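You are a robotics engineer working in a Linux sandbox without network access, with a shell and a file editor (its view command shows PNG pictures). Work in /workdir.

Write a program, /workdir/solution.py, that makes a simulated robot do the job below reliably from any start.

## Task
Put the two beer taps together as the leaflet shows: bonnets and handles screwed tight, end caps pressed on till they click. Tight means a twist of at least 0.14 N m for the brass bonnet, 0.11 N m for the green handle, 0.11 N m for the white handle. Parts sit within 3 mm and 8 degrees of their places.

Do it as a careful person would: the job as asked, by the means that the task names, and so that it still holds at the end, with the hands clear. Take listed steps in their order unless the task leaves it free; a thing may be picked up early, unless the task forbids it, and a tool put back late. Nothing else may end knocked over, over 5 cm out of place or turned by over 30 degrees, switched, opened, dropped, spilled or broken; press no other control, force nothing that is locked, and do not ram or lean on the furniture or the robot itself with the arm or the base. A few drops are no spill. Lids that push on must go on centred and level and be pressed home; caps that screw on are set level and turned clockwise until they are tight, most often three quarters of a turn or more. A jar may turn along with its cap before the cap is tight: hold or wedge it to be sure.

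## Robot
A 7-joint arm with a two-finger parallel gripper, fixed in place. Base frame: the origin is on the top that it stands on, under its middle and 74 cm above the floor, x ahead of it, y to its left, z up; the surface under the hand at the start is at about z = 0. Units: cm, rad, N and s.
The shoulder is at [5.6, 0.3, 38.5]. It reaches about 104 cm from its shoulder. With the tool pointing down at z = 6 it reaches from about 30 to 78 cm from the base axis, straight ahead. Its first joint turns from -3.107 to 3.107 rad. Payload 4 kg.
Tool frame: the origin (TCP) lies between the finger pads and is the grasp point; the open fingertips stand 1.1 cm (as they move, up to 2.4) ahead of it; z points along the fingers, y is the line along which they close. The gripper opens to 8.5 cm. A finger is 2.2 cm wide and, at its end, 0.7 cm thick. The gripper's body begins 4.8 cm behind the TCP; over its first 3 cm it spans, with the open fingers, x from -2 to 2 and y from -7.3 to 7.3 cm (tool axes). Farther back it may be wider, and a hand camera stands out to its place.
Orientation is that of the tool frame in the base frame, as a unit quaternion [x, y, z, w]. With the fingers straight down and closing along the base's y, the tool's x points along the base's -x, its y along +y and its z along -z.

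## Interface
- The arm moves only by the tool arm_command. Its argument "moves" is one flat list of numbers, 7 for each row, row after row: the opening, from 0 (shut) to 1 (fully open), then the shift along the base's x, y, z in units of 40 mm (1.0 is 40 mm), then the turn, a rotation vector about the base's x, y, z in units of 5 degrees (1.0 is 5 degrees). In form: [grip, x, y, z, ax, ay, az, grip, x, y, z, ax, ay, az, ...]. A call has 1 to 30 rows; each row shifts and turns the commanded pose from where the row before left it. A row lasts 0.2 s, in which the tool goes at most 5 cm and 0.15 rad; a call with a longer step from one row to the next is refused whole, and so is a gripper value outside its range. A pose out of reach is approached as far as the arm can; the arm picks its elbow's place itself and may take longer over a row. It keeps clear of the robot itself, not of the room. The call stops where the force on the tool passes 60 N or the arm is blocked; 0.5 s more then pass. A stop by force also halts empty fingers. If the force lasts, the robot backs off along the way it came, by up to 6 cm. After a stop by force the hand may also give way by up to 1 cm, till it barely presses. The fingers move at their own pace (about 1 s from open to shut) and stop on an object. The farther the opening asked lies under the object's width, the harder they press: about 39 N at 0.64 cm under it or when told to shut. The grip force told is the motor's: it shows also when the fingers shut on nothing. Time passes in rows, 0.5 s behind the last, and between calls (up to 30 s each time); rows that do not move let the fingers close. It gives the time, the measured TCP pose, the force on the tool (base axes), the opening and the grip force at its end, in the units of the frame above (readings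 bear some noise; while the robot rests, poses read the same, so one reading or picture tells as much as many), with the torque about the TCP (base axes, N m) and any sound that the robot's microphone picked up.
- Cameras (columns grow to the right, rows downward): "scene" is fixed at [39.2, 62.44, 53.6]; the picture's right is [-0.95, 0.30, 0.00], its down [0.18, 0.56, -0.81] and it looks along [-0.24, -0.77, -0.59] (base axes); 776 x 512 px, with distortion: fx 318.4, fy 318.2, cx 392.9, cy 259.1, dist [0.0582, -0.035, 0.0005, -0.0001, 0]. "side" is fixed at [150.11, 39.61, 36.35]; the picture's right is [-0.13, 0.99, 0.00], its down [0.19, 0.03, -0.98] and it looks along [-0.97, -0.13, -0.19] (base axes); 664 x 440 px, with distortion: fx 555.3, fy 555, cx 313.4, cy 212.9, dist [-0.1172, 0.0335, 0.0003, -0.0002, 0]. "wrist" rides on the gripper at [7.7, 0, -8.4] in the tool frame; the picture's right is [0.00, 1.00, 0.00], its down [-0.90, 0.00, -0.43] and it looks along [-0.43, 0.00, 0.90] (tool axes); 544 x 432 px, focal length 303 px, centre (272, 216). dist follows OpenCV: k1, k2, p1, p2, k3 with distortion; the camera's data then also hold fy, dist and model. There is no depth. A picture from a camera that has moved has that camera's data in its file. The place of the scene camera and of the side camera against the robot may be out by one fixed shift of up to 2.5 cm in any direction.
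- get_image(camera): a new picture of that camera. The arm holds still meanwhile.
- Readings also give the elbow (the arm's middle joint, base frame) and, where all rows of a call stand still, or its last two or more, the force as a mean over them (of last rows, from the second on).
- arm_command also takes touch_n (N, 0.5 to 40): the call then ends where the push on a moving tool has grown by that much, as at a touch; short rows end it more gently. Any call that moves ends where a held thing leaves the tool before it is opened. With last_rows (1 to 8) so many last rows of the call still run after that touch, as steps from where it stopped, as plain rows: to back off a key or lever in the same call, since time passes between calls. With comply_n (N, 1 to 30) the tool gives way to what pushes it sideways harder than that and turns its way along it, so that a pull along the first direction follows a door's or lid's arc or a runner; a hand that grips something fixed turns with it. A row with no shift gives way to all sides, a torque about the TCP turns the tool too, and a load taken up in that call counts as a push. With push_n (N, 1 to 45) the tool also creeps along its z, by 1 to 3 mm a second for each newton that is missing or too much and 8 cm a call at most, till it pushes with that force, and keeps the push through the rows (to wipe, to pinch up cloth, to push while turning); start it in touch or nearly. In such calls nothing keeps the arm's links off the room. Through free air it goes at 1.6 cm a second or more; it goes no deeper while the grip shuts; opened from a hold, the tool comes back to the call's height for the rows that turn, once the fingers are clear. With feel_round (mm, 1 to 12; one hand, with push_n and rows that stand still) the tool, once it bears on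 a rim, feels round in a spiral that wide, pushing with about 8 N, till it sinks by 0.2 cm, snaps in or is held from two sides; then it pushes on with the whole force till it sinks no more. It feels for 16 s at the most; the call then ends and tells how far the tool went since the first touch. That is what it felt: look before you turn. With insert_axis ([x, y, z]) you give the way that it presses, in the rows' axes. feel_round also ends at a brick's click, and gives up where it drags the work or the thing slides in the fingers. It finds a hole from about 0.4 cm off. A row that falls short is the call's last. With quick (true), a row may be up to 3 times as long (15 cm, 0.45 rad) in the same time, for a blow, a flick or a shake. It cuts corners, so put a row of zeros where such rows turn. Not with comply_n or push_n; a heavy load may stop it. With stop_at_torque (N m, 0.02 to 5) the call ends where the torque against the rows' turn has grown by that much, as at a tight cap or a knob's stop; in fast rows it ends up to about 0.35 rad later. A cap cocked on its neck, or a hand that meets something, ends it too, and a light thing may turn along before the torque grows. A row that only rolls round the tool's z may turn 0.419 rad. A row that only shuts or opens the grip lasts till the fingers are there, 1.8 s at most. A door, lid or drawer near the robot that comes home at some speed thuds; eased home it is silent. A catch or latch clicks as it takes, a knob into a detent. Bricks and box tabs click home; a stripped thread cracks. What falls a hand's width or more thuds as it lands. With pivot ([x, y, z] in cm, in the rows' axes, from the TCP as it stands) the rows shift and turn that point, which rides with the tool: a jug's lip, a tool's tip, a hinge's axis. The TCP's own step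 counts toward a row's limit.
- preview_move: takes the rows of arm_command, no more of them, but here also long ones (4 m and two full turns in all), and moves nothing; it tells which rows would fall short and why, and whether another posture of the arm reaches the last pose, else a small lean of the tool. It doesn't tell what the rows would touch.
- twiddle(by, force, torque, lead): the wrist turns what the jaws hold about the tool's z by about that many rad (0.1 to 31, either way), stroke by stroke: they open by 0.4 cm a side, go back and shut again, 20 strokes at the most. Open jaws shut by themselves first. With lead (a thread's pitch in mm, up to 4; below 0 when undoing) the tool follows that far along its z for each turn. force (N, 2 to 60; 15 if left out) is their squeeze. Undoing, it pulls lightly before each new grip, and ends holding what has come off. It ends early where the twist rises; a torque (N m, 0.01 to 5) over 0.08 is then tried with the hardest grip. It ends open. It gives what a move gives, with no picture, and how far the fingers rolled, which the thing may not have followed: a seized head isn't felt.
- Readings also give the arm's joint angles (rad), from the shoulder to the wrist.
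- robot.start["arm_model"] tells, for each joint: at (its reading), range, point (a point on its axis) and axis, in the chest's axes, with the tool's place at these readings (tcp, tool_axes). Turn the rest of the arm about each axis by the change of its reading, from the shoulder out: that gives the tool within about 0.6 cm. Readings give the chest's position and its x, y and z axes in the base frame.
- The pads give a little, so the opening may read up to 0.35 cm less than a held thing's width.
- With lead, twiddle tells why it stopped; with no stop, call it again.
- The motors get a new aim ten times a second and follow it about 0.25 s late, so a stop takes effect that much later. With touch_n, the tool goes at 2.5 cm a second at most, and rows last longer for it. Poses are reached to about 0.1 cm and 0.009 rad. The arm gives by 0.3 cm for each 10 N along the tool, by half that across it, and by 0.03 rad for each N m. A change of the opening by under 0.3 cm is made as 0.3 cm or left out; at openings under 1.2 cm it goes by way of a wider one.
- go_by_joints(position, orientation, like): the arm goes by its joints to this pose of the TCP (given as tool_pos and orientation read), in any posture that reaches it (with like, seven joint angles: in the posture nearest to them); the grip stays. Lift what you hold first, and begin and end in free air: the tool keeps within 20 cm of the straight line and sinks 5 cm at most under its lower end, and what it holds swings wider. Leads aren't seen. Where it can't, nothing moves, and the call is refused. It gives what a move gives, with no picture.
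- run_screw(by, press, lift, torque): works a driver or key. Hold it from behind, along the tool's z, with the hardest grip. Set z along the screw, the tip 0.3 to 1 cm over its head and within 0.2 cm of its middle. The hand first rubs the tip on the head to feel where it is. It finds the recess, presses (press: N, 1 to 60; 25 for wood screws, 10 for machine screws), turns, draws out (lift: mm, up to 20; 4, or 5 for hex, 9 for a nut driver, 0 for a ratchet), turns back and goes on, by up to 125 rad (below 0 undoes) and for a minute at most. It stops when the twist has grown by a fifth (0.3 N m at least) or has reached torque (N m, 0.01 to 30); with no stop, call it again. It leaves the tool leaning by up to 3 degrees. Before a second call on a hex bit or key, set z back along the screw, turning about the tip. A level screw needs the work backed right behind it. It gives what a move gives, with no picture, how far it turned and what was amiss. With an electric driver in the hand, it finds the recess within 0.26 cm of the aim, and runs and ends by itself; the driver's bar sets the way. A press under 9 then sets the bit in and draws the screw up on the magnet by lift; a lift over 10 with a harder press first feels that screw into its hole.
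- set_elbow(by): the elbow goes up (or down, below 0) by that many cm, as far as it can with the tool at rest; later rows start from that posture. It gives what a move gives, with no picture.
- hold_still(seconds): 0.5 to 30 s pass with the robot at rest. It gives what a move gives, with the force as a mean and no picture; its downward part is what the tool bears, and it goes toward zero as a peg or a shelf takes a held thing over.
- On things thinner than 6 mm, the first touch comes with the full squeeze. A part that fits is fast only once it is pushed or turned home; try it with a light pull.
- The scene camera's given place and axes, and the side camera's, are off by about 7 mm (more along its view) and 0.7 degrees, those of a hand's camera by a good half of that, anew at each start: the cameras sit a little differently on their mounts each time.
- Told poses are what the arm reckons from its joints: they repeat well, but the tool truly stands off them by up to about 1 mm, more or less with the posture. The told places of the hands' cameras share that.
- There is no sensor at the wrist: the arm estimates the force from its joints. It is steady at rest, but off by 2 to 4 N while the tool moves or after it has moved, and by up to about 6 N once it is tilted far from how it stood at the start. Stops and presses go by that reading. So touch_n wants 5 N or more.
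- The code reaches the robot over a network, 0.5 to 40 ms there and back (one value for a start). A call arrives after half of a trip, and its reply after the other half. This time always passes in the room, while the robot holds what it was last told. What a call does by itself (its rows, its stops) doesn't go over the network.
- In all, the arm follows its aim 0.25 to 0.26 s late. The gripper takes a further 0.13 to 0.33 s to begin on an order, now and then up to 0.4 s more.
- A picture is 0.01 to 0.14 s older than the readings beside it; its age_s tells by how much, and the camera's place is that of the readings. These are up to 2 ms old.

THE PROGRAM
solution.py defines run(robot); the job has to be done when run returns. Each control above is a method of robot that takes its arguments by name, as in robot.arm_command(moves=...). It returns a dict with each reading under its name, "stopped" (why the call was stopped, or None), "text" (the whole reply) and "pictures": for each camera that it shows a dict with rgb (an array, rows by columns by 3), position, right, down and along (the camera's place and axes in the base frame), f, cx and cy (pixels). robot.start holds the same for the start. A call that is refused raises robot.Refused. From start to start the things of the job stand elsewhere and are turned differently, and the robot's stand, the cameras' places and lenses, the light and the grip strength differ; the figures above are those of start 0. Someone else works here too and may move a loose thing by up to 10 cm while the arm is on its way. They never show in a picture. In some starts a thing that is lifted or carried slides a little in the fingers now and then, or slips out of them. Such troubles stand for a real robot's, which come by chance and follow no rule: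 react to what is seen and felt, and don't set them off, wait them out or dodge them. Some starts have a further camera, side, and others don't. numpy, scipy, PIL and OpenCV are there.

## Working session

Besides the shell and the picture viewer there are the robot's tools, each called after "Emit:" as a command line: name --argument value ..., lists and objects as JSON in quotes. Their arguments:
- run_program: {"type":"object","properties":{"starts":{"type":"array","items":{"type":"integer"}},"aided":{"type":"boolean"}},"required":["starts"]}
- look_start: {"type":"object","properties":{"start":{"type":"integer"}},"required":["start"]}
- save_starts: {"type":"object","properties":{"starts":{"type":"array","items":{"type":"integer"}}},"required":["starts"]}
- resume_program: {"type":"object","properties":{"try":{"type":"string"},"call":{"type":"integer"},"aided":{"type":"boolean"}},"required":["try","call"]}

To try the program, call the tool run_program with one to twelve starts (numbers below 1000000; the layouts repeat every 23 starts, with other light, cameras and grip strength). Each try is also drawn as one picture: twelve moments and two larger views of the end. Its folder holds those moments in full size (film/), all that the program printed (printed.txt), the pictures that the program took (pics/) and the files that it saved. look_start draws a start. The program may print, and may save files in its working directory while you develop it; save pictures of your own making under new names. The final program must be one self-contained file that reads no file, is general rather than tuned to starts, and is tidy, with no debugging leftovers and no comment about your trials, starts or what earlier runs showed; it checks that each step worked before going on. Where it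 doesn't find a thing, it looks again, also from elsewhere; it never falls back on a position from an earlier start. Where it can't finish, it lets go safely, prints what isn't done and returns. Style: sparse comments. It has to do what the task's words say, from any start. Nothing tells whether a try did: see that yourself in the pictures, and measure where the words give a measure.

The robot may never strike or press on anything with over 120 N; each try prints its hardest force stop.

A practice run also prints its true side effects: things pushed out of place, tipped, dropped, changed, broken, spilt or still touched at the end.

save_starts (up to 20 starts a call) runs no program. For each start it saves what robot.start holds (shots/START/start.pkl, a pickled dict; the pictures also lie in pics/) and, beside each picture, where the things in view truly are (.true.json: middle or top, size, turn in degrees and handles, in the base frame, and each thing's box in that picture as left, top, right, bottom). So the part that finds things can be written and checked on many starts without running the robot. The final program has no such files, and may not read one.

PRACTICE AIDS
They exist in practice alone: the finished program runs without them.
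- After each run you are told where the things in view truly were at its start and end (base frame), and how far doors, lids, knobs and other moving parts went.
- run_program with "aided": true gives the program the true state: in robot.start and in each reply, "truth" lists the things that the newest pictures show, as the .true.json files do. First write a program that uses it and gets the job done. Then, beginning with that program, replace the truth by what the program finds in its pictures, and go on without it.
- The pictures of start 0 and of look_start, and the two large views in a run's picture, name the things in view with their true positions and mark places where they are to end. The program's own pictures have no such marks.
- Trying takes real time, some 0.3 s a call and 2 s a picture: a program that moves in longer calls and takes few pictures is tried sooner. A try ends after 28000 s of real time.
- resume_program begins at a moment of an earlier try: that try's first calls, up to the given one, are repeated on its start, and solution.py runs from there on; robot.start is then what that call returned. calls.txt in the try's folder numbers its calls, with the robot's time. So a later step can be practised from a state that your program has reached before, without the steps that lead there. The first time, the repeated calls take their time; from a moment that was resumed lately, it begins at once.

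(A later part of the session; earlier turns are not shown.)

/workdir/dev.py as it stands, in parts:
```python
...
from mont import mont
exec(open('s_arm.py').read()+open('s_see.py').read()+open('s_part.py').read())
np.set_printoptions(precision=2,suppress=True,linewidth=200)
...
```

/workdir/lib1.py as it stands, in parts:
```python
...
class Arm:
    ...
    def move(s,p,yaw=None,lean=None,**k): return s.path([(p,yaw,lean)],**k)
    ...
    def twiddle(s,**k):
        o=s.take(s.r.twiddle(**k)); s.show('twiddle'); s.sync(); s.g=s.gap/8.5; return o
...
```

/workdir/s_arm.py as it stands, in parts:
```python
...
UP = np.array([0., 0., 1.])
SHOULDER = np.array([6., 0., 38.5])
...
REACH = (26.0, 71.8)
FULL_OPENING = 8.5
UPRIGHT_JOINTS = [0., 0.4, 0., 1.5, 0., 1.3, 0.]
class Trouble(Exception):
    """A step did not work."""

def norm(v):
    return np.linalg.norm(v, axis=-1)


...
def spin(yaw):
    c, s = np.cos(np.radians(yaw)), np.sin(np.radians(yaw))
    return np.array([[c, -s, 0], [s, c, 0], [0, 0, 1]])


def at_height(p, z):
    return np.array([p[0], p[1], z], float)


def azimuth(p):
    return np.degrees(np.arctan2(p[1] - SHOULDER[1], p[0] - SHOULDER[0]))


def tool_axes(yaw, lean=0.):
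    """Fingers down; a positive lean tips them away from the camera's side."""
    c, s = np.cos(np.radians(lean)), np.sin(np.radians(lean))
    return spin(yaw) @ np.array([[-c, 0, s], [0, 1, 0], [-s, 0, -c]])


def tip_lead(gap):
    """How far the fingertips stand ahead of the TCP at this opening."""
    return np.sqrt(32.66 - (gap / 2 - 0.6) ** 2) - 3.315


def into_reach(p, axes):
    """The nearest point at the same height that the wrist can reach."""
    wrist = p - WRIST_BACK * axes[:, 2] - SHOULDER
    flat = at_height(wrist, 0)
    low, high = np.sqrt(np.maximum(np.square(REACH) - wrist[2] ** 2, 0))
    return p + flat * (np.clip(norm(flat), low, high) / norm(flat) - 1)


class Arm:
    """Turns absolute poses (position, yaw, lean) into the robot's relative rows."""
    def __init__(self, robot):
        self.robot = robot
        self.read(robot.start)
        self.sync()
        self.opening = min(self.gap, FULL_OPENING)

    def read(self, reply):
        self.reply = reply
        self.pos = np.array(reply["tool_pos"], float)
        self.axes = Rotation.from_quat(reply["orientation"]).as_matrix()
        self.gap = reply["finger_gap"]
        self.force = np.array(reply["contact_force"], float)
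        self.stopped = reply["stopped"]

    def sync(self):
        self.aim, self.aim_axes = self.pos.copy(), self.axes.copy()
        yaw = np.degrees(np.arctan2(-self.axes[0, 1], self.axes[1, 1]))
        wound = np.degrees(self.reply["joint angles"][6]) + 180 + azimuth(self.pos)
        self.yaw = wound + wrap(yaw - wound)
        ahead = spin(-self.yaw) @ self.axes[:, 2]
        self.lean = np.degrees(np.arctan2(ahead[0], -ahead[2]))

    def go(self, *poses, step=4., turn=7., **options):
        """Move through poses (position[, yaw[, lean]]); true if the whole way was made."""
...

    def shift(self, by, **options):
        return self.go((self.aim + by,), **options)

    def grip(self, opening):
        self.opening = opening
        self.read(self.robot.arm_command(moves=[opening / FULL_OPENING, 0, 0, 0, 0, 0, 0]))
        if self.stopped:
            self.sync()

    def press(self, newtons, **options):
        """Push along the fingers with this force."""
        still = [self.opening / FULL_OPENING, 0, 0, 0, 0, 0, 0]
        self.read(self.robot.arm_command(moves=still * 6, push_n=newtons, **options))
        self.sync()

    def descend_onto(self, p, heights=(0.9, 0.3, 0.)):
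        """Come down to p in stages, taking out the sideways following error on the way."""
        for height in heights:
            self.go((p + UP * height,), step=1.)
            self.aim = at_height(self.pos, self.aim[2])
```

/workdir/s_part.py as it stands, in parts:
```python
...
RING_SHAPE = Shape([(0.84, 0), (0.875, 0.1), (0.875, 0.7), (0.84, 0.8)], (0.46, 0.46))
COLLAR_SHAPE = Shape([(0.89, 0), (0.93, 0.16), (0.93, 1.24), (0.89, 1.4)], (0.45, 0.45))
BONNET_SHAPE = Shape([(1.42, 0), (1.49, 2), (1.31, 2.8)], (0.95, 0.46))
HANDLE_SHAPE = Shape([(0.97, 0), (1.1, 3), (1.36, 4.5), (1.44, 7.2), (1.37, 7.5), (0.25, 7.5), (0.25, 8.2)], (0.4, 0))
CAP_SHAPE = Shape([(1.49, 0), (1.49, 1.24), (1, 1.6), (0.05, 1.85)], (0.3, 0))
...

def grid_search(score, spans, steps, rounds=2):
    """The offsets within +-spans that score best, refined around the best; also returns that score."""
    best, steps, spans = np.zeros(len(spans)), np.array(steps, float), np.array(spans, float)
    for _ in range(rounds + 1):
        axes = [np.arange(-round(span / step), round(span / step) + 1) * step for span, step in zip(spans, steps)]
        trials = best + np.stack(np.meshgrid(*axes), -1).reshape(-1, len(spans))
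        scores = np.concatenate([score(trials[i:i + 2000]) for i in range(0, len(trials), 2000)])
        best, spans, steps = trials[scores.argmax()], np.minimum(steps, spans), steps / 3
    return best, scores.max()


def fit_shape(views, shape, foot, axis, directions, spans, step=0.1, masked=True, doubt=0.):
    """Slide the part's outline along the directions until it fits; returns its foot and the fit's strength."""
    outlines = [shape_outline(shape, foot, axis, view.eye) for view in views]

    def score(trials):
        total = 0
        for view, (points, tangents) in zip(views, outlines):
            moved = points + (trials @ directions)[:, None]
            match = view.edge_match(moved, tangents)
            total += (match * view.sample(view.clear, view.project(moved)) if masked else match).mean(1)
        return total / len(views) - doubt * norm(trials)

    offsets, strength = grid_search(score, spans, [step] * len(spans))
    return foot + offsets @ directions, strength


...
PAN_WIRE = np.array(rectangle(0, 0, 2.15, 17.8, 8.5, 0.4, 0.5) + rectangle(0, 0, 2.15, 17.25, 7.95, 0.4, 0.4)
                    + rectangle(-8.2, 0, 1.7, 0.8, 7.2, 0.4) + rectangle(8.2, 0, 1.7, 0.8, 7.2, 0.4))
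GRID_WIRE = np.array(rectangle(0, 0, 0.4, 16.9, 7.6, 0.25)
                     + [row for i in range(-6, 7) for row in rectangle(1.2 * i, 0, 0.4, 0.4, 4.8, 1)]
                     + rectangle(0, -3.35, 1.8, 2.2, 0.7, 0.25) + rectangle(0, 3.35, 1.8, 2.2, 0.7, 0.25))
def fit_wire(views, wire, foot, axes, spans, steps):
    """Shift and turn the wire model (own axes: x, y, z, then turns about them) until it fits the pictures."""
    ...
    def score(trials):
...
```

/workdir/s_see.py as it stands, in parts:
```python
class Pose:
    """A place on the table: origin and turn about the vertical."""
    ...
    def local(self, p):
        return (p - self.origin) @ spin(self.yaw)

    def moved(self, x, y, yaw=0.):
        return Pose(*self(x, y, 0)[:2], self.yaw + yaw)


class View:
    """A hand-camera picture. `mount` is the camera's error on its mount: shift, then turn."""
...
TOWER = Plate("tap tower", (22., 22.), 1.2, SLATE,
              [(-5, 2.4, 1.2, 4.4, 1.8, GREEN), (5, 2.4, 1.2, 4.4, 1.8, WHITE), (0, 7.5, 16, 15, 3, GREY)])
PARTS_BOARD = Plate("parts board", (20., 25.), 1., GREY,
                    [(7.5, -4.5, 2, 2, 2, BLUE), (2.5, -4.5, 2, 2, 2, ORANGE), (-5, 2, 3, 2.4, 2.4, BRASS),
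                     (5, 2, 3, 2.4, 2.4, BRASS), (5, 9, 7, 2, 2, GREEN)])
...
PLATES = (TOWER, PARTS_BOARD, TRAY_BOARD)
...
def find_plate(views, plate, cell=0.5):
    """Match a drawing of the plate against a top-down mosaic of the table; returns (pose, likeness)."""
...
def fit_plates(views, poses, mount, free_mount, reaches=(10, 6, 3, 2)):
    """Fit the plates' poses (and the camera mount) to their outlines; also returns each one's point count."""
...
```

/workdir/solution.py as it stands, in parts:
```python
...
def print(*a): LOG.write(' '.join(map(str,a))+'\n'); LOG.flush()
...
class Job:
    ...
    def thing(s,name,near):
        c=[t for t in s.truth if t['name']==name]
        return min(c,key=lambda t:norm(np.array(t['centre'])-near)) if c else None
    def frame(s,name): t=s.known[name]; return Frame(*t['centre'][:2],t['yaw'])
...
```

```bash
cd /workdir && python3 - <<'EOF'
s=open('s_part.py').read()
a=s.index('def grid_search'); b=s.index('def fit_shape')
s=s[:a]+'''def grid_search(score, spans, steps, halvings=4):
    """The offsets that score best: a grid over +-spans, then a climb; a span of zero stays put."""
    def best_of(centre, counts, steps):
        axes = [np.arange(-n, n + 1) * step for n, step in zip(counts, steps)]
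        trials = centre + np.stack(np.meshgrid(*axes), -1).reshape(-1, len(axes))
        scores = np.concatenate([score(trials[i:i + 1000]) for i in range(0, len(trials), 1000)])
        return trials[scores.argmax()], scores.max()

    spans, steps = np.array(spans, float), np.array(steps, float)
    best, top = best_of(0, (spans / steps + 0.01).astype(int), steps)
    for _ in range(halvings):
        steps /= 2
        for _ in range(4):
            last = top
            best, top = best_of(best, (spans > 0).astype(int), steps)
            if top < last + 1e-4:
                break
    return best, top


'''+s[b:]
open('s_part.py','w').write(s)

s=open('s_arm.py').read()
s=s.replace('''def norm(v):''','''class Slipped(Trouble):
    """The held thing is gone from the fingers."""


def norm(v):''')
s=s.replace('''        self.robot = robot
        self.read(robot.start)''','''        self.robot = robot
        self.heard = ""
        self.read(robot.start)''')
s=s.replace('''        self.stopped = reply["stopped"]
''','''        self.stopped = reply["stopped"]
        self.heard += str(reply.get("heard") or "")
        if "left the tool" in (self.stopped or ""):
            self.sync()
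            raise Slipped("it slipped out of the fingers")
''')
s=s.replace('''    def shift(self, by, **options):''','''    def move(self, *poses, **options):
        """Like go, through free air."""
        if not self.go(*poses, **options):
            raise Trouble(f"the arm was stopped on its way ({self.stopped or 'out of reach'})")

    def shift(self, by, **options):''')
s=s.replace('''        """Push along the fingers with this force."""''','''        """Push straight down with this force."""''')
s=s.replace("push_n=newtons, **options))","push_n=newtons, insert_axis=[0, 0, -1], **options))")
open('s_arm.py','w').write(s)
EOF
cat > s_job.py <<'EOF'


STEM_PLACES = ((-5, -0.5), (5, -0.5))
STEM_WIDTH, STEM_STEP, STEM_TIP, PIN_TIP = 0.8, 21.1, 22.4, 29.4
TRAY_PLACE = (0, -5.75)

# slot: its place on the board; seat: the height of its foot when home; grip: where the fingertips go on it.
Tray = namedtuple("Tray", "name wire slot seat grip width turn lean")
PAN = Tray("drip pan", PAN_WIRE, (0, -6.45, 1), 1.2, (0, -4.13, 0.8), 0.27, 180, 0)
GRID = Tray("drip grid", GRID_WIRE, (0, 6, 2.2), 2.9, (0, -3.32, 0.85), 2.2, 90, 15)

# hold: the fingertips' height over its foot; seat and top: its foot and upper face when home.
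Kind = namedtuple("Kind", "shape width hold seat top torque")
SEAL = Kind(RING_SHAPE, 1.78, 0.08, 17.7, 18.5, 0)
RING = Kind(RING_SHAPE, 1.78, 0.08, 18.5, 19.3, 0)
BONNET = Kind(BONNET_SHAPE, 3., 0.8, 17., 19.8, 0.25)
COLLAR = Kind(COLLAR_SHAPE, 1.89, 0.1, 19.8, 21.2, 0)
HANDLE = Kind(HANDLE_SHAPE, 2.86, 4.8, 21.2, 28.7, 0.19)
CAP = Kind(CAP_SHAPE, 3., 0.1, 28.7, 30.55, 0)

Part = namedtuple("Part", "name kind tap slot")
PARTS = [Part("first seal", SEAL, 0, (-7.5, -10)), Part("second seal", SEAL, 1, (-2.5, -10)),
         Part("first friction ring", RING, 0, (2.5, -10)), Part("second friction ring", RING, 1, (7.5, -10)),
         Part("first bonnet", BONNET, 0, (-5, 2)), Part("second bonnet", BONNET, 1, (5, 2)),
         Part("first collar", COLLAR, 0, (-7.5, -4.5)), Part("second collar", COLLAR, 1, (-2.5, -4.5)),
         Part("green handle", HANDLE, 0, (5, 9)), Part("white handle", HANDLE, 1, (-5, 9)),
         Part("orange cap", CAP, 0, (2.5, -4.5)), Part("blue cap", CAP, 1, (7.5, -4.5))]


def polar(radius, angle, z):
    return at_height(SHOULDER, z) + spin(angle)[:, 0] * radius


class Job:
    def __init__(self, robot):
        self.robot, self.arm = robot, Arm(robot)
        self.mount = np.zeros(6)
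        self.skyline = STEM_TIP
        self.done = []

    def look(self):
        return View(self.robot.get_image(camera="wrist")["pictures"]["wrist"], self.mount, self.arm.gap)

    def look_from(self, *pose):
        self.arm.move(pose)
        return self.look()

    def travel(self, p, yaw, lean=0., hang=2.5):
        """Go to a pose by way of a height at which what hangs below the tool clears the taps."""
        z, here = self.skyline + 2 + hang, self.arm.aim
        self.arm.move((at_height(here, max(z, here[2])),), (at_height(p, max(z, p[2])), yaw, lean), (p,))

    def check_grip(self, width):
        if abs(self.arm.gap - width) > max(0.12, 0.12 * width):
            raise Slipped("it is not in the fingers")

    def take_posture(self):
        arm = self.arm
        arm.opening = FULL_OPENING
        arm.move((at_height(arm.aim, 40),))
        joints = np.array(UPRIGHT_JOINTS) + np.radians([-20, 0, 0, 0, 0, 0, 0])
        arm.read(self.robot.go_by_joints(position=polar(36, -20, 40).tolist(), like=joints.tolist(),
                                         orientation=Rotation.from_matrix(tool_axes(160)).as_quat().tolist()))
        arm.sync()

    def find_plates(self):
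        """Look over the table for the tower and the two boards, from further places if need be."""
        views = []
        for places in (((32, -20), (46, 10), (60, 30)), ((50, 50), (62, 5), (48, -25), (34, -55))):
            self.travel(polar(*places[0], 40), places[0][1] + 180, -12)
            views += [self.look_from(polar(radius, angle, 40), angle + 180, -12) for radius, angle in places]
            found = {plate.name: find_plate(views, plate) for plate in PLATES}
            missing = [name for name, (_, likeness) in found.items() if likeness < 0.55]
            if not missing:
                return views, {name: pose for name, (pose, _) in found.items()}
        raise Trouble(f"the {missing[0]} is nowhere to be seen")

    def survey(self):
        """Measure the plates, and the camera's error on its mount, from all round the tower."""
        views, poses = self.find_plates()
        over = poses[TOWER.name](0, -2, self.skyline + 10)
        views += [self.look_from(over, azimuth(over) + turn, 0) for turn in (310, 225, 135, 50)]
        poses, self.mount, support = fit_plates(views, poses, self.mount, True)
        if min(support.values()) < 60:
            raise Trouble("the outlines of the tower and the boards are unclear")
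        self.tower, self.board, self.tray_board = (poses[plate.name] for plate in PLATES)

    def feel_stems(self):
        """Pinch each stem from two sides to learn just where the tool meets it."""
        arm, self.stems = self.arm, []
        arm.opening = 2.4
        for place, turns in zip(STEM_PLACES, ((90, 180), (180, 90))):
            stem = self.tower(*place, 0)
            self.travel(stem + UP * 26, self.tower.yaw + turns[0])
            for turn in turns:
                for _ in range(3):
                    arm.move((stem + UP * 22, self.tower.yaw + turn))
                    arm.grip(0.2)
                    if abs(arm.gap - STEM_WIDTH) > 0.2:
                        raise Trouble("a tap's stem is not where it was seen")
                    across = spin(arm.yaw)[:, 1]
                    miss = (arm.pos - stem) @ across
                    stem = stem + across * miss
                    arm.grip(2.4)
                    if abs(miss) < 0.08:
                        break
            self.stems.append(stem)

    def find_tray(self, tray, foot, yaw):
        """Look at the pan or grid from two sides; returns its foot and axes, and the views."""
        arm = self.arm
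        arm.opening = FULL_OPENING
        for wide in (False, True, False):
            guess = Pose(*foot[:2], yaw)
            height, out = (self.skyline + 5, 4) if wide else (18, 6.5)
            poses = [(guess(side * 6, -out, height), yaw + 90 + side * 35, 8) for side in (1, -1)]
            if wide or arm.aim[2] > 20:
                self.travel(*poses[0])
            views = [self.look_from(*pose) for pose in poses]
            axes = spin(yaw)
            if wide:
                foot, axes, _ = fit_wire(views, tray.wire[::3], foot, axes, [11, 11, 0, 0, 0, 45], [.4, .4, 1, 1, 1, 3])
            near, axes, strength = fit_wire(views, tray.wire, foot, axes, [1.5, 1.5, .6, 1, 1, 4], [.2, .2, .3, 2, 2, 2])
            if strength > 1 and not wide:
                return near, axes, views
            if wide:
                foot, yaw = near, heading(axes)
        raise Trouble(f"the {tray.name} is nowhere to be seen")

    def grasp_tray(self, tray, foot, axes):
        arm = self.arm
        yaw = heading(axes) + tray.turn
        p = foot + axes @ tray.grip - tool_axes(yaw, tray.lean)[:, 2] * tip_lead(tray.width)
        arm.opening = tray.width + 1.5
        arm.move((p + axes @ [0, -4, 8], yaw, tray.lean), (p + UP * 3.5,))
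        arm.descend_onto(p)
        arm.grip(max(0., tray.width - 0.8))
        self.check_grip(tray.width)

    def set_tray_down(self, tray, place, far):
        """Carry it in under the spouts, land it a little to the back and draw it to the front stops."""
        arm = self.arm
        yaw, back = place.yaw + tray.turn, spin(place.yaw)[:, 1]
        p = place(*tray.grip) + UP * tray.seat - tool_axes(yaw, tray.lean)[:, 2] * tip_lead(tray.width) + 0.1 * back
        if far:
            arm.move((at_height(arm.aim, p[2] + 4.5),), (p - 6 * back + UP * 4.2, yaw), (p + UP * 2,))
        else:
            arm.move((at_height(arm.aim, p[2] + 2),), (p + UP * 2, yaw))
        arm.descend_onto(p + UP * 1.5, (0.2, 0))
        arm.go((p - UP,), step=0.3, touch_n=6)
        self.check_grip(tray.width)
        arm.shift(-0.3 * back, step=0.1)
        arm.shift(-UP * 0.6, step=0.2, touch_n=5)
        if arm.pos[2] > p[2] + 0.2:
            arm.press(8, feel_round=4)

    def leave_tray(self, tray, yaw):
        arm = self.arm
        arm.grip(tray.width + 1.3)
        arm.move((arm.aim + UP * 3,), (arm.aim + spin(yaw) @ [0, -6, 9],))

    def fit_tray(self, tray):
        foot, yaw = self.tray_board(*tray.slot), self.tray_board.yaw
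        for _ in range(8):
            foot, axes, views = self.find_tray(tray, foot, yaw)
            yaw, place = heading(axes), self.tower.moved(*TRAY_PLACE)
            far = norm(place.local(foot)[:2]) > 3
            if not far:
                seen = fit_plates(views, {TOWER.name: self.tower}, self.mount, False, (5, 3, 2))[0][TOWER.name]
                place = seen.moved(*TRAY_PLACE)
                off = place.local(foot) - UP * tray.seat
                if norm(off[:2]) < 0.3 and off[2] < 0.17 and axes[2, 2] > np.cos(np.radians(2)):
                    return
            try:
                self.grasp_tray(tray, foot, axes)
                self.set_tray_down(tray, place, far)
                foot, yaw = place(0, 0, tray.seat), place.yaw
            except Slipped:
                yaw = self.arm.yaw - tray.turn
                tips = self.arm.pos + self.arm.axes[:, 2] * tip_lead(tray.width)
                foot = at_height(tips - spin(yaw) @ tray.grip, foot[2])
            self.leave_tray(tray, yaw)
        raise Trouble(f"the {tray.name} would not settle in its place")

    def pick(self, part, foot):
        """Take the part off the board; returns where its foot lies in the tool frame."""
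        arm, kind = self.arm, part.kind
        arm.opening = kind.width + 1.4
        yaw = self.board.yaw + 90 if kind is BONNET else azimuth(foot) + 180

        def pose(lean):
            axes = tool_axes(yaw, lean)
            return foot + UP * (kind.hold + 0.02 * abs(lean)) - axes[:, 2] * tip_lead(kind.width), axes

        lean = next((a for a in range(0, -25, -1) if norm(into_reach(*pose(a)) - pose(a)[0]) == 0), -25)
        self.travel(pose(lean)[0] + UP * 7, yaw, lean)
        foot, strength = fit_shape([self.look()], kind.shape, foot, UP, np.eye(3)[:2], [1.2, 1.2])
        if strength < 0.65:
            raise Trouble(f"the {part.name} is not on the board")
        arm.descend_onto(pose(lean)[0])
        arm.grip(kind.width - 0.7)
        self.check_grip(kind.width)
        return (foot - arm.pos) @ arm.axes * [1, 0, 1]

    def foot_height(self):
        return (self.arm.pos + self.arm.axes @ self.hold)[2]

    def over_stem(self, part, z, yaw=None):
        """The tool's place that has the held part's foot on the tap's axis at this height."""
        axes = tool_axes(self.arm.yaw if yaw is None else yaw, self.arm.lean)
        return self.stems[part.tap] + UP * z - axes @ self.hold

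    def look_at_held(self, part, depth_known):
        """See where the part sits in the fingers; true if it has slid."""
        arm, shape = self.arm, part.kind.shape
        self.check_grip(part.kind.width)
        view = self.look()
        foot = arm.pos + arm.axes @ self.hold
        directions = np.array([*spin(arm.yaw).T[:2], UP])
        level, fit = fit_shape([view], shape, foot, UP, directions, [1.4 if depth_known else 0.25, 0.1, 0], masked=False)
        free, free_fit = fit_shape([view], shape, foot, UP, directions, [1.4, 0.1, 1.4], masked=False, doubt=0.15)
        slid = not depth_known and free_fit > fit + 0.08 and norm(free - foot) > 0.3
        trust = 1 if slid or depth_known else 0.5
        self.hold = self.hold + ((free if slid else level) - foot) @ arm.axes * [trust, 0, trust]
        return slid

    def thread(self, part):
        """Carry the part to its tap and slip it over the tip; true if it has stayed put in the fingers."""
        arm, kind = self.arm, part.kind
        tip, yaw = PIN_TIP if kind is CAP else STEM_TIP, self.tower.yaw + 180
        arm.move((arm.aim + UP * 5,), step=2)
        self.travel(self.over_stem(part, tip + 2.2, yaw), yaw, arm.lean, hang=self.hold[2])
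        steady = True
        for attempt in range(5):
            steady &= not self.look_at_held(part, depth_known=attempt % 2)
            arm.descend_onto(self.over_stem(part, tip + 0.7), (0.5, 0))
            arm.go((self.over_stem(part, kind.seat - 0.6),), step=0.3, touch_n=7)
            landed = self.foot_height()
            if landed > tip - 0.35:
                arm.press(10, feel_round=3)
            if kind is CAP:
                if self.click():
                    return True
            elif self.foot_height() < tip - 0.5:
                return steady
            steady = False
            self.hold = self.hold + (tip - landed) * UP @ arm.axes
            arm.move((arm.aim + UP,), (self.over_stem(part, tip + 2.2),))
        raise Trouble(f"the {part.name} would not go on its tap")

    def click(self):
        arm = self.arm
        for newtons in (20, 32, 45):
            if "snap" not in arm.heard:
                arm.press(newtons)
        return "snap" in arm.heard

    def work_down(self, part):
        """Twist the seal to and fro over the stem's step, then push it down."""
        arm, straight = self.arm, self.arm.yaw
        for n in range(14):
            if self.foot_height() < STEM_STEP - 0.5:
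                arm.go((self.over_stem(part, part.kind.seat - 1),), step=0.5)
                return
            yaw = straight - 25 * (-1) ** n
            arm.aim = arm.aim + 0.6 * at_height(arm.pos - self.over_stem(part, 0), 0)
            arm.go((self.over_stem(part, self.foot_height() - 1 - 0.05 * n, yaw), yaw), step=0.3)

    def screw(self, part):
        arm = self.arm
        for _ in range(3):
            arm.read(self.robot.twiddle(by=28, force=20, torque=part.kind.torque, lead=1.25))
            arm.sync()
            arm.opening = arm.gap
            if "torque asked" in (arm.stopped or ""):
                return True
        return False

    def drive(self, part):
        """Take the held part home along the stem; false if a thread did not come tight."""
        kind = part.kind
        if kind is SEAL:
            self.work_down(part)
        elif kind is CAP:
            return self.click()
        else:
            for _ in range(2):
                if self.foot_height() > kind.seat + (0.85 if kind.torque else 0.3):
                    self.arm.press(10, feel_round=2)
        return self.screw(part) if kind.torque else True

    def feel_top(self, part, clear):
        """Press the fingertips down astride the stem, from over the height clear; returns where they stop."""
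        arm, stem = self.arm, self.stems[part.tap]
        gap = 0. if part.kind is CAP else 1.2
        arm.grip(part.kind.width + 1.2)
        arm.move((stem + UP * (clear + 1 + tip_lead(gap)), self.tower.yaw + 180, 0))
        arm.grip(gap)
        arm.go((stem + UP * (part.kind.top - 1.2 + tip_lead(gap)),), step=0.3, touch_n=18)
        top = arm.pos[2] - tip_lead(gap)
        arm.shift(UP)
        arm.grip(part.kind.width + 1.4)
        return top

    def regrip(self, part, foot_z):
        arm, kind = self.arm, part.kind
        self.hold = np.array([0, 0, tip_lead(kind.width) + kind.hold])
        arm.descend_onto(self.over_stem(part, foot_z), (0.5, 0))
        arm.grip(kind.width - 0.7)
        self.check_grip(kind.width)

    def assemble(self, part):
        arm, kind = self.arm, part.kind
        height = kind.top - kind.seat
        for _ in range(5):
            try:
                self.hold = self.pick(part, self.board(*part.slot, PARTS_BOARD.top))
                arm.heard = ""
                fast = self.thread(part) and self.drive(part)
                for _ in range(4):
                    top = self.feel_top(part, self.foot_height() + height)
                    if top < kind.top - 0.4:
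                        raise Slipped(f"the {part.name} is not on its tap")
                    if top < kind.top + 0.25 and (fast or kind in (SEAL, RING, COLLAR)):
                        self.skyline = max(self.skyline, kind.seat + kind.shape.profile[-1][1])
                        return
                    self.regrip(part, top - height)
                    fast = self.drive(part)
                raise Trouble(f"the {part.name} would not go home")
            except Slipped:
                arm.grip(kind.width + 1.4)
        raise Trouble(f"the {part.name} keeps slipping")

    def run(self):
        self.take_posture()
        self.survey()
        self.feel_stems()
        for tray in (PAN, GRID):
            self.fit_tray(tray)
            self.done.append(tray.name)
        for part in PARTS:
            self.assemble(part)
            self.done.append(part.name)

    def withdraw(self):
        arm = self.arm
        arm.grip(min(arm.gap + 1.5, FULL_OPENING))
        arm.go((at_height(arm.aim, max(arm.aim[2], self.skyline + 10)),))


def run(robot):
    job = Job(robot)
    try:
        job.run()
    except (Trouble, robot.Refused) as trouble:
        left = [thing.name for thing in (PAN, GRID, *PARTS) if thing.name not in job.done]
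        print(f"Stopped: {trouble}. Not done: {', '.join(left)}.")
    job.withdraw()
EOF
python3 - <<'EOF'
s=open('/workdir/s_arm.py').read()
s=s.replace('''def tool_axes(''','''def heading(axes):
    return np.degrees(np.arctan2(axes[1, 0], axes[0, 0]))


def tool_axes(''')
open('/workdir/s_arm.py','w').write(s)
EOF
cat > d_log.py <<'EOF'


# ---- dev logging ----
import pickle, functools, time, traceback
np.set_printoptions(precision=2, suppress=True, linewidth=220)
LOG = open('log.txt', 'w'); META = []; STACK = []; J = [None]; TRUTH = {}
def log(*a): LOG.write('  ' * len(STACK) + ' '.join(map(str, a)) + '\n'); LOG.flush()
def short(x):
    if hasattr(x, 'name'): return x.name
    if isinstance(x, View): return 'view'
    if isinstance(x, Pose): return 'P(%.2f %.2f %.1f)' % (*x.origin[:2], x.yaw)
    if isinstance(x, Shape): return 'shape'
    if isinstance(x, (float, np.floating)): return '%.2f' % x
    if isinstance(x, np.ndarray) and x.shape == (3, 3): return 'rv' + str(Rotation.from_matrix(x).as_rotvec(degrees=True))
    if isinstance(x, np.ndarray) and x.size > 12: return 'arr'
    if isinstance(x, dict): return '{' + ' '.join(short(v) for v in x.values()) + '}'
    if isinstance(x, (list, tuple)): return '(' + ' '.join(short(v) for v in x[:6]) + ')'
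    return str(x)
TN = {'seal': 'rubber seal', 'friction ring': 'friction ring', 'bonnet': 'brass bonnet', 'collar': 'steel collar', 'orange cap': 'orange end cap', 'blue cap': 'blue end cap'}
CUR = [None]
def true_now():
    a = J[0].arm; n = CUR[0]
    if n is None: return ''
    n = next((v for k, v in TN.items() if k in n), n)
    c = [t for t in TRUTH.get('now', []) if t['name'] == n]
    if not c: return ''
    t = min(c, key=lambda t: norm(np.array(t['centre']) - a.pos))
    return 'TRUE %s y%s t%s rel %s' % (t['centre'], t['yaw'], t['tilt'], (np.array(t['centre']) - a.pos) @ a.axes)
class Spy:
    def __init__(s, r): s.r = r; s.start = r.start; s.Refused = r.Refused; s.n = 0
    def __getattr__(s, name):
        f = getattr(s.r, name)
        def g(**k):
            o = f(**k); s.n += 1
            if 'truth' in o: TRUTH['now'] = o['truth']
            if name == 'get_image':
                a = J[0].arm
                META.append(dict(tag='/'.join(STACK) + ' ' + str(CUR[0]), pos=a.pos, axes=a.axes, gap=a.gap, truth=o.get('truth'), mount=J[0].mount, call=s.n, cam={k: v for k, v in o['pictures']['wrist'].items() if k != 'rgb'}))
            elif o.get('stopped') or o.get('heard') or 'push_n' in k or 'touch_n' in k or name == 'twiddle' or 'out of reach' in o['text']:
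                log('#%d' % s.n, name[:3], {x: y for x, y in k.items() if x in ('push_n', 'touch_n', 'feel_round')}, np.array(o['tool_pos']), 'F', o['contact_force'], 'gap', o['finger_gap'], o.get('fingers rolled', ''), 'HEARD %s' % o['heard'] if o.get('heard') else '', (o.get('stopped') or '')[:70], 'OUT OF REACH' if 'out of reach' in o['text'] else '')
            return o
        return g
def traced(owner, name, method=True):
    f = getattr(owner, name) if method else globals()[name]
    @functools.wraps(f)
    def g(*a, **k):
        if method: J[0] = a[0]
        if name in ('assemble', 'fit_tray'): CUR[0] = a[1].name; log('==', CUR[0], 'call', a[0].robot.n, 't', a[0].arm.reply['clock'])
        STACK.append(name); t0 = time.process_time()
        try: r = f(*a, **k)
        except Trouble as e:
            STACK.pop(); log('!!', name, type(e).__name__, e, true_now()); raise
        STACK.pop()
        extra = ''
        if name == 'survey': extra = short([J[0].tower, J[0].board, J[0].tray_board, J[0].mount])
        if name == 'feel_stems': extra = [J[0].tower.local(s)[:2] for s in J[0].stems]
        if name in ('look_at_held', 'thread', 'drive'): extra = 'hold %s foot %.2f' % (J[0].hold, J[0].foot_height())
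        log(name, '->', short(r), extra, true_now() if method else 'cpu %.1f' % (time.process_time() - t0))
        return r
    setattr(owner, name, g) if method else globals().__setitem__(name, g)
for n in vars(Job).copy():
    if n not in ('__init__', 'look', 'look_from', 'travel', 'check_grip', 'foot_height', 'over_stem', 'run', 'leave_tray', 'take_posture') + globals().get('QUIET', ()) and callable(getattr(Job, n)) and not n.startswith('__'): traced(Job, n)
for n in ('find_plate', 'fit_plates', 'fit_wire', 'fit_shape'): traced(None, n, False)
_run = run
def run(robot):
    try: _run(Spy(robot))
    except Exception: log(traceback.format_exc()); raise
    finally: pickle.dump(META, open('meta.pkl', 'wb'))
EOF
cat > build.sh <<'EOF'
#!/bin/bash
# build.sh [extra files...]
cd /workdir; cat s_arm.py s_see.py s_part.py $(ls s_room.py 2>/dev/null) s_job.py "$@" > solution.py; python3 -m py_compile solution.py; wc -l solution.py
EOF
chmod +x build.sh; ./build.sh d_log.py
```

```text
919 solution.py
```

Emit:
run_program --starts '[0,10]' --aided true

```text
start 0: the program ran to its end; ended at 935 s after 382 calls; force stops 0; side effects: none; picture: runs/025_start0/film.png
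truly, at the start (base frame, cm): tap tower middle [49.4, 12.8, 11.2], turned 42.0 degrees; drip pan middle [35.0, -12.7, 2.1], turned 30.0 degrees; drip grid middle [28.7, -1.9, 3.1], turned 30.0 degrees; rubber seal middle [67.5, 18.1, 1.4], turned 45.0 degrees; friction ring middle [74.6, 25.1, 1.4], turned 45.0 degrees; steel collar middle [63.6, 21.9, 1.7], turned 45.0 degrees; rubber seal middle [71.1, 21.6, 1.4], turned 45.0 degrees; friction ring middle [78.1, 28.7, 1.4], turned 45.0 degrees; steel collar middle [67.2, 25.5, 1.7], turned 45.0 degrees; brass bonnet middle [60.8, 28.3, 2.4], turned 45.0 degrees; green handle middle [62.9, 40.3, 5.1], turned 45.0 degrees; orange end cap middle [70.7, 29.0, 1.9], turned 45.0 degrees; brass bonnet middle [67.9, 35.4, 2.4], turned 45.0 degrees; white handle middle [55.8, 33.3, 5.1], turned 45.0 degrees; blue end cap middle [74.2, 32.6, 1.9], turned 45.0 degrees; drip tray board middle [31.7, -7.1, 1.1], turned 30.0 degrees
truly, at the end (base frame, cm): tap tower middle [49.4, 12.8, 11.2], turned 42.0 degrees; drip pan middle [53.2, 8.5, 2.3], turned 42.0 degrees; drip grid middle [53.3, 8.4, 3.8], turned 42.0 degrees; rubber seal middle [46.1, 9.1, 18.1], turned 47.0 degrees; friction ring middle [46.0, 9.0, 18.9], turned 67.0 degrees; steel collar middle [46.0, 9.0, 20.5], turned 67.0 degrees; rubber seal middle [53.4, 15.8, 18.1], turned 96.0 degrees; friction ring middle [53.4, 15.7, 18.9], turned 66.0 degrees; steel collar middle [53.3, 15.8, 20.5], turned 65.0 degrees; brass bonnet middle [46.0, 9.0, 18.4], turned 133.0 degrees; green handle middle [46.0, 9.0, 25.3], turned 55.0 degrees; orange end cap middle [46.0, 9.0, 29.6], turned 65.0 degrees; brass bonnet middle [53.4, 15.8, 18.4], turned 136.0 degrees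; white handle middle [53.4, 15.8, 25.3], turned 54.0 degrees; blue end cap middle [74.2, 32.6, 1.9], turned 45.0 degrees; tap parts board middle [65.7, 30.4, 1.1], turned 45.0 degrees
Stopped: the orange cap is not on the board. Not done: orange cap, blue cap.

start 10: the program ran to its end; ended at 1052 s after 444 calls; force stops 0; side effects: none; picture: runs/025_start10/film.png
truly, at the start (base frame, cm): tap tower middle [49.6, 9.4, 11.2], turned 51.0 degrees; drip pan middle [34.8, -12.2, 2.1], turned 41.0 degrees; drip grid middle [26.5, -2.8, 3.1], turned 41.0 degrees; rubber seal middle [67.5, 18.1, 1.4], turned 45.0 degrees; friction ring middle [74.6, 25.1, 1.4], turned 45.0 degrees; steel collar middle [63.6, 21.9, 1.7], turned 45.0 degrees; rubber seal middle [71.1, 21.6, 1.4], turned 45.0 degrees; friction ring middle [78.1, 28.7, 1.4], turned 45.0 degrees; steel collar middle [67.2, 25.5, 1.7], turned 45.0 degrees; brass bonnet middle [60.8, 28.3, 2.4], turned 45.0 degrees; green handle middle [62.9, 40.3, 5.1], turned 45.0 degrees; orange end cap middle [70.7, 29.0, 1.9], turned 45.0 degrees; brass bonnet middle [67.9, 35.4, 2.4], turned 45.0 degrees; white handle middle [55.8, 33.3, 5.1], turned 45.0 degrees; blue end cap middle [74.2, 32.6, 1.9], turned 45.0 degrees; left curtain middle [14.2, 59.9, 43.4], slid to 64.46 (shut 0.0, open 80.6)
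truly, at the end (base frame, cm): tap tower middle [49.6, 9.4, 11.2], turned 52.0 degrees; drip pan middle [54.2, 5.8, 2.3], turned 52.0 degrees; drip grid middle [54.3, 5.9, 3.8], turned 51.0 degrees; rubber seal middle [46.9, 5.2, 18.1], turned 62.0 degrees; friction ring middle [46.8, 5.2, 18.9], turned 77.0 degrees; steel collar middle [46.9, 5.3, 20.5], turned 77.0 degrees; rubber seal middle [53.2, 13.1, 18.1], turned 63.0 degrees; friction ring middle [53.1, 13.0, 18.9], turned 75.0 degrees; steel collar middle [53.1, 13.1, 20.5], turned 79.0 degrees; brass bonnet middle [46.9, 5.2, 18.4], turned 143.0 degrees; green handle middle [46.9, 5.2, 25.3], turned 64.0 degrees; orange end cap middle [46.9, 5.2, 29.6], turned 72.0 degrees; brass bonnet middle [53.1, 13.1, 18.4], turned 143.0 degrees; white handle middle [53.1, 13.1, 25.3], turned 64.0 degrees; blue end cap middle [53.1, 13.1, 29.6], turned 71.0 degrees; tap parts board middle [65.7, 30.4, 1.1], turned 45.0 degrees
truly, parts that move: left curtain slides from 0 (shut) to 806 (open) mm: 644.6 at the start, 644.6 to 644.6 on the way, 644.6 at the end
Stopped: the blue cap is not on the board. Not done: blue cap.
```

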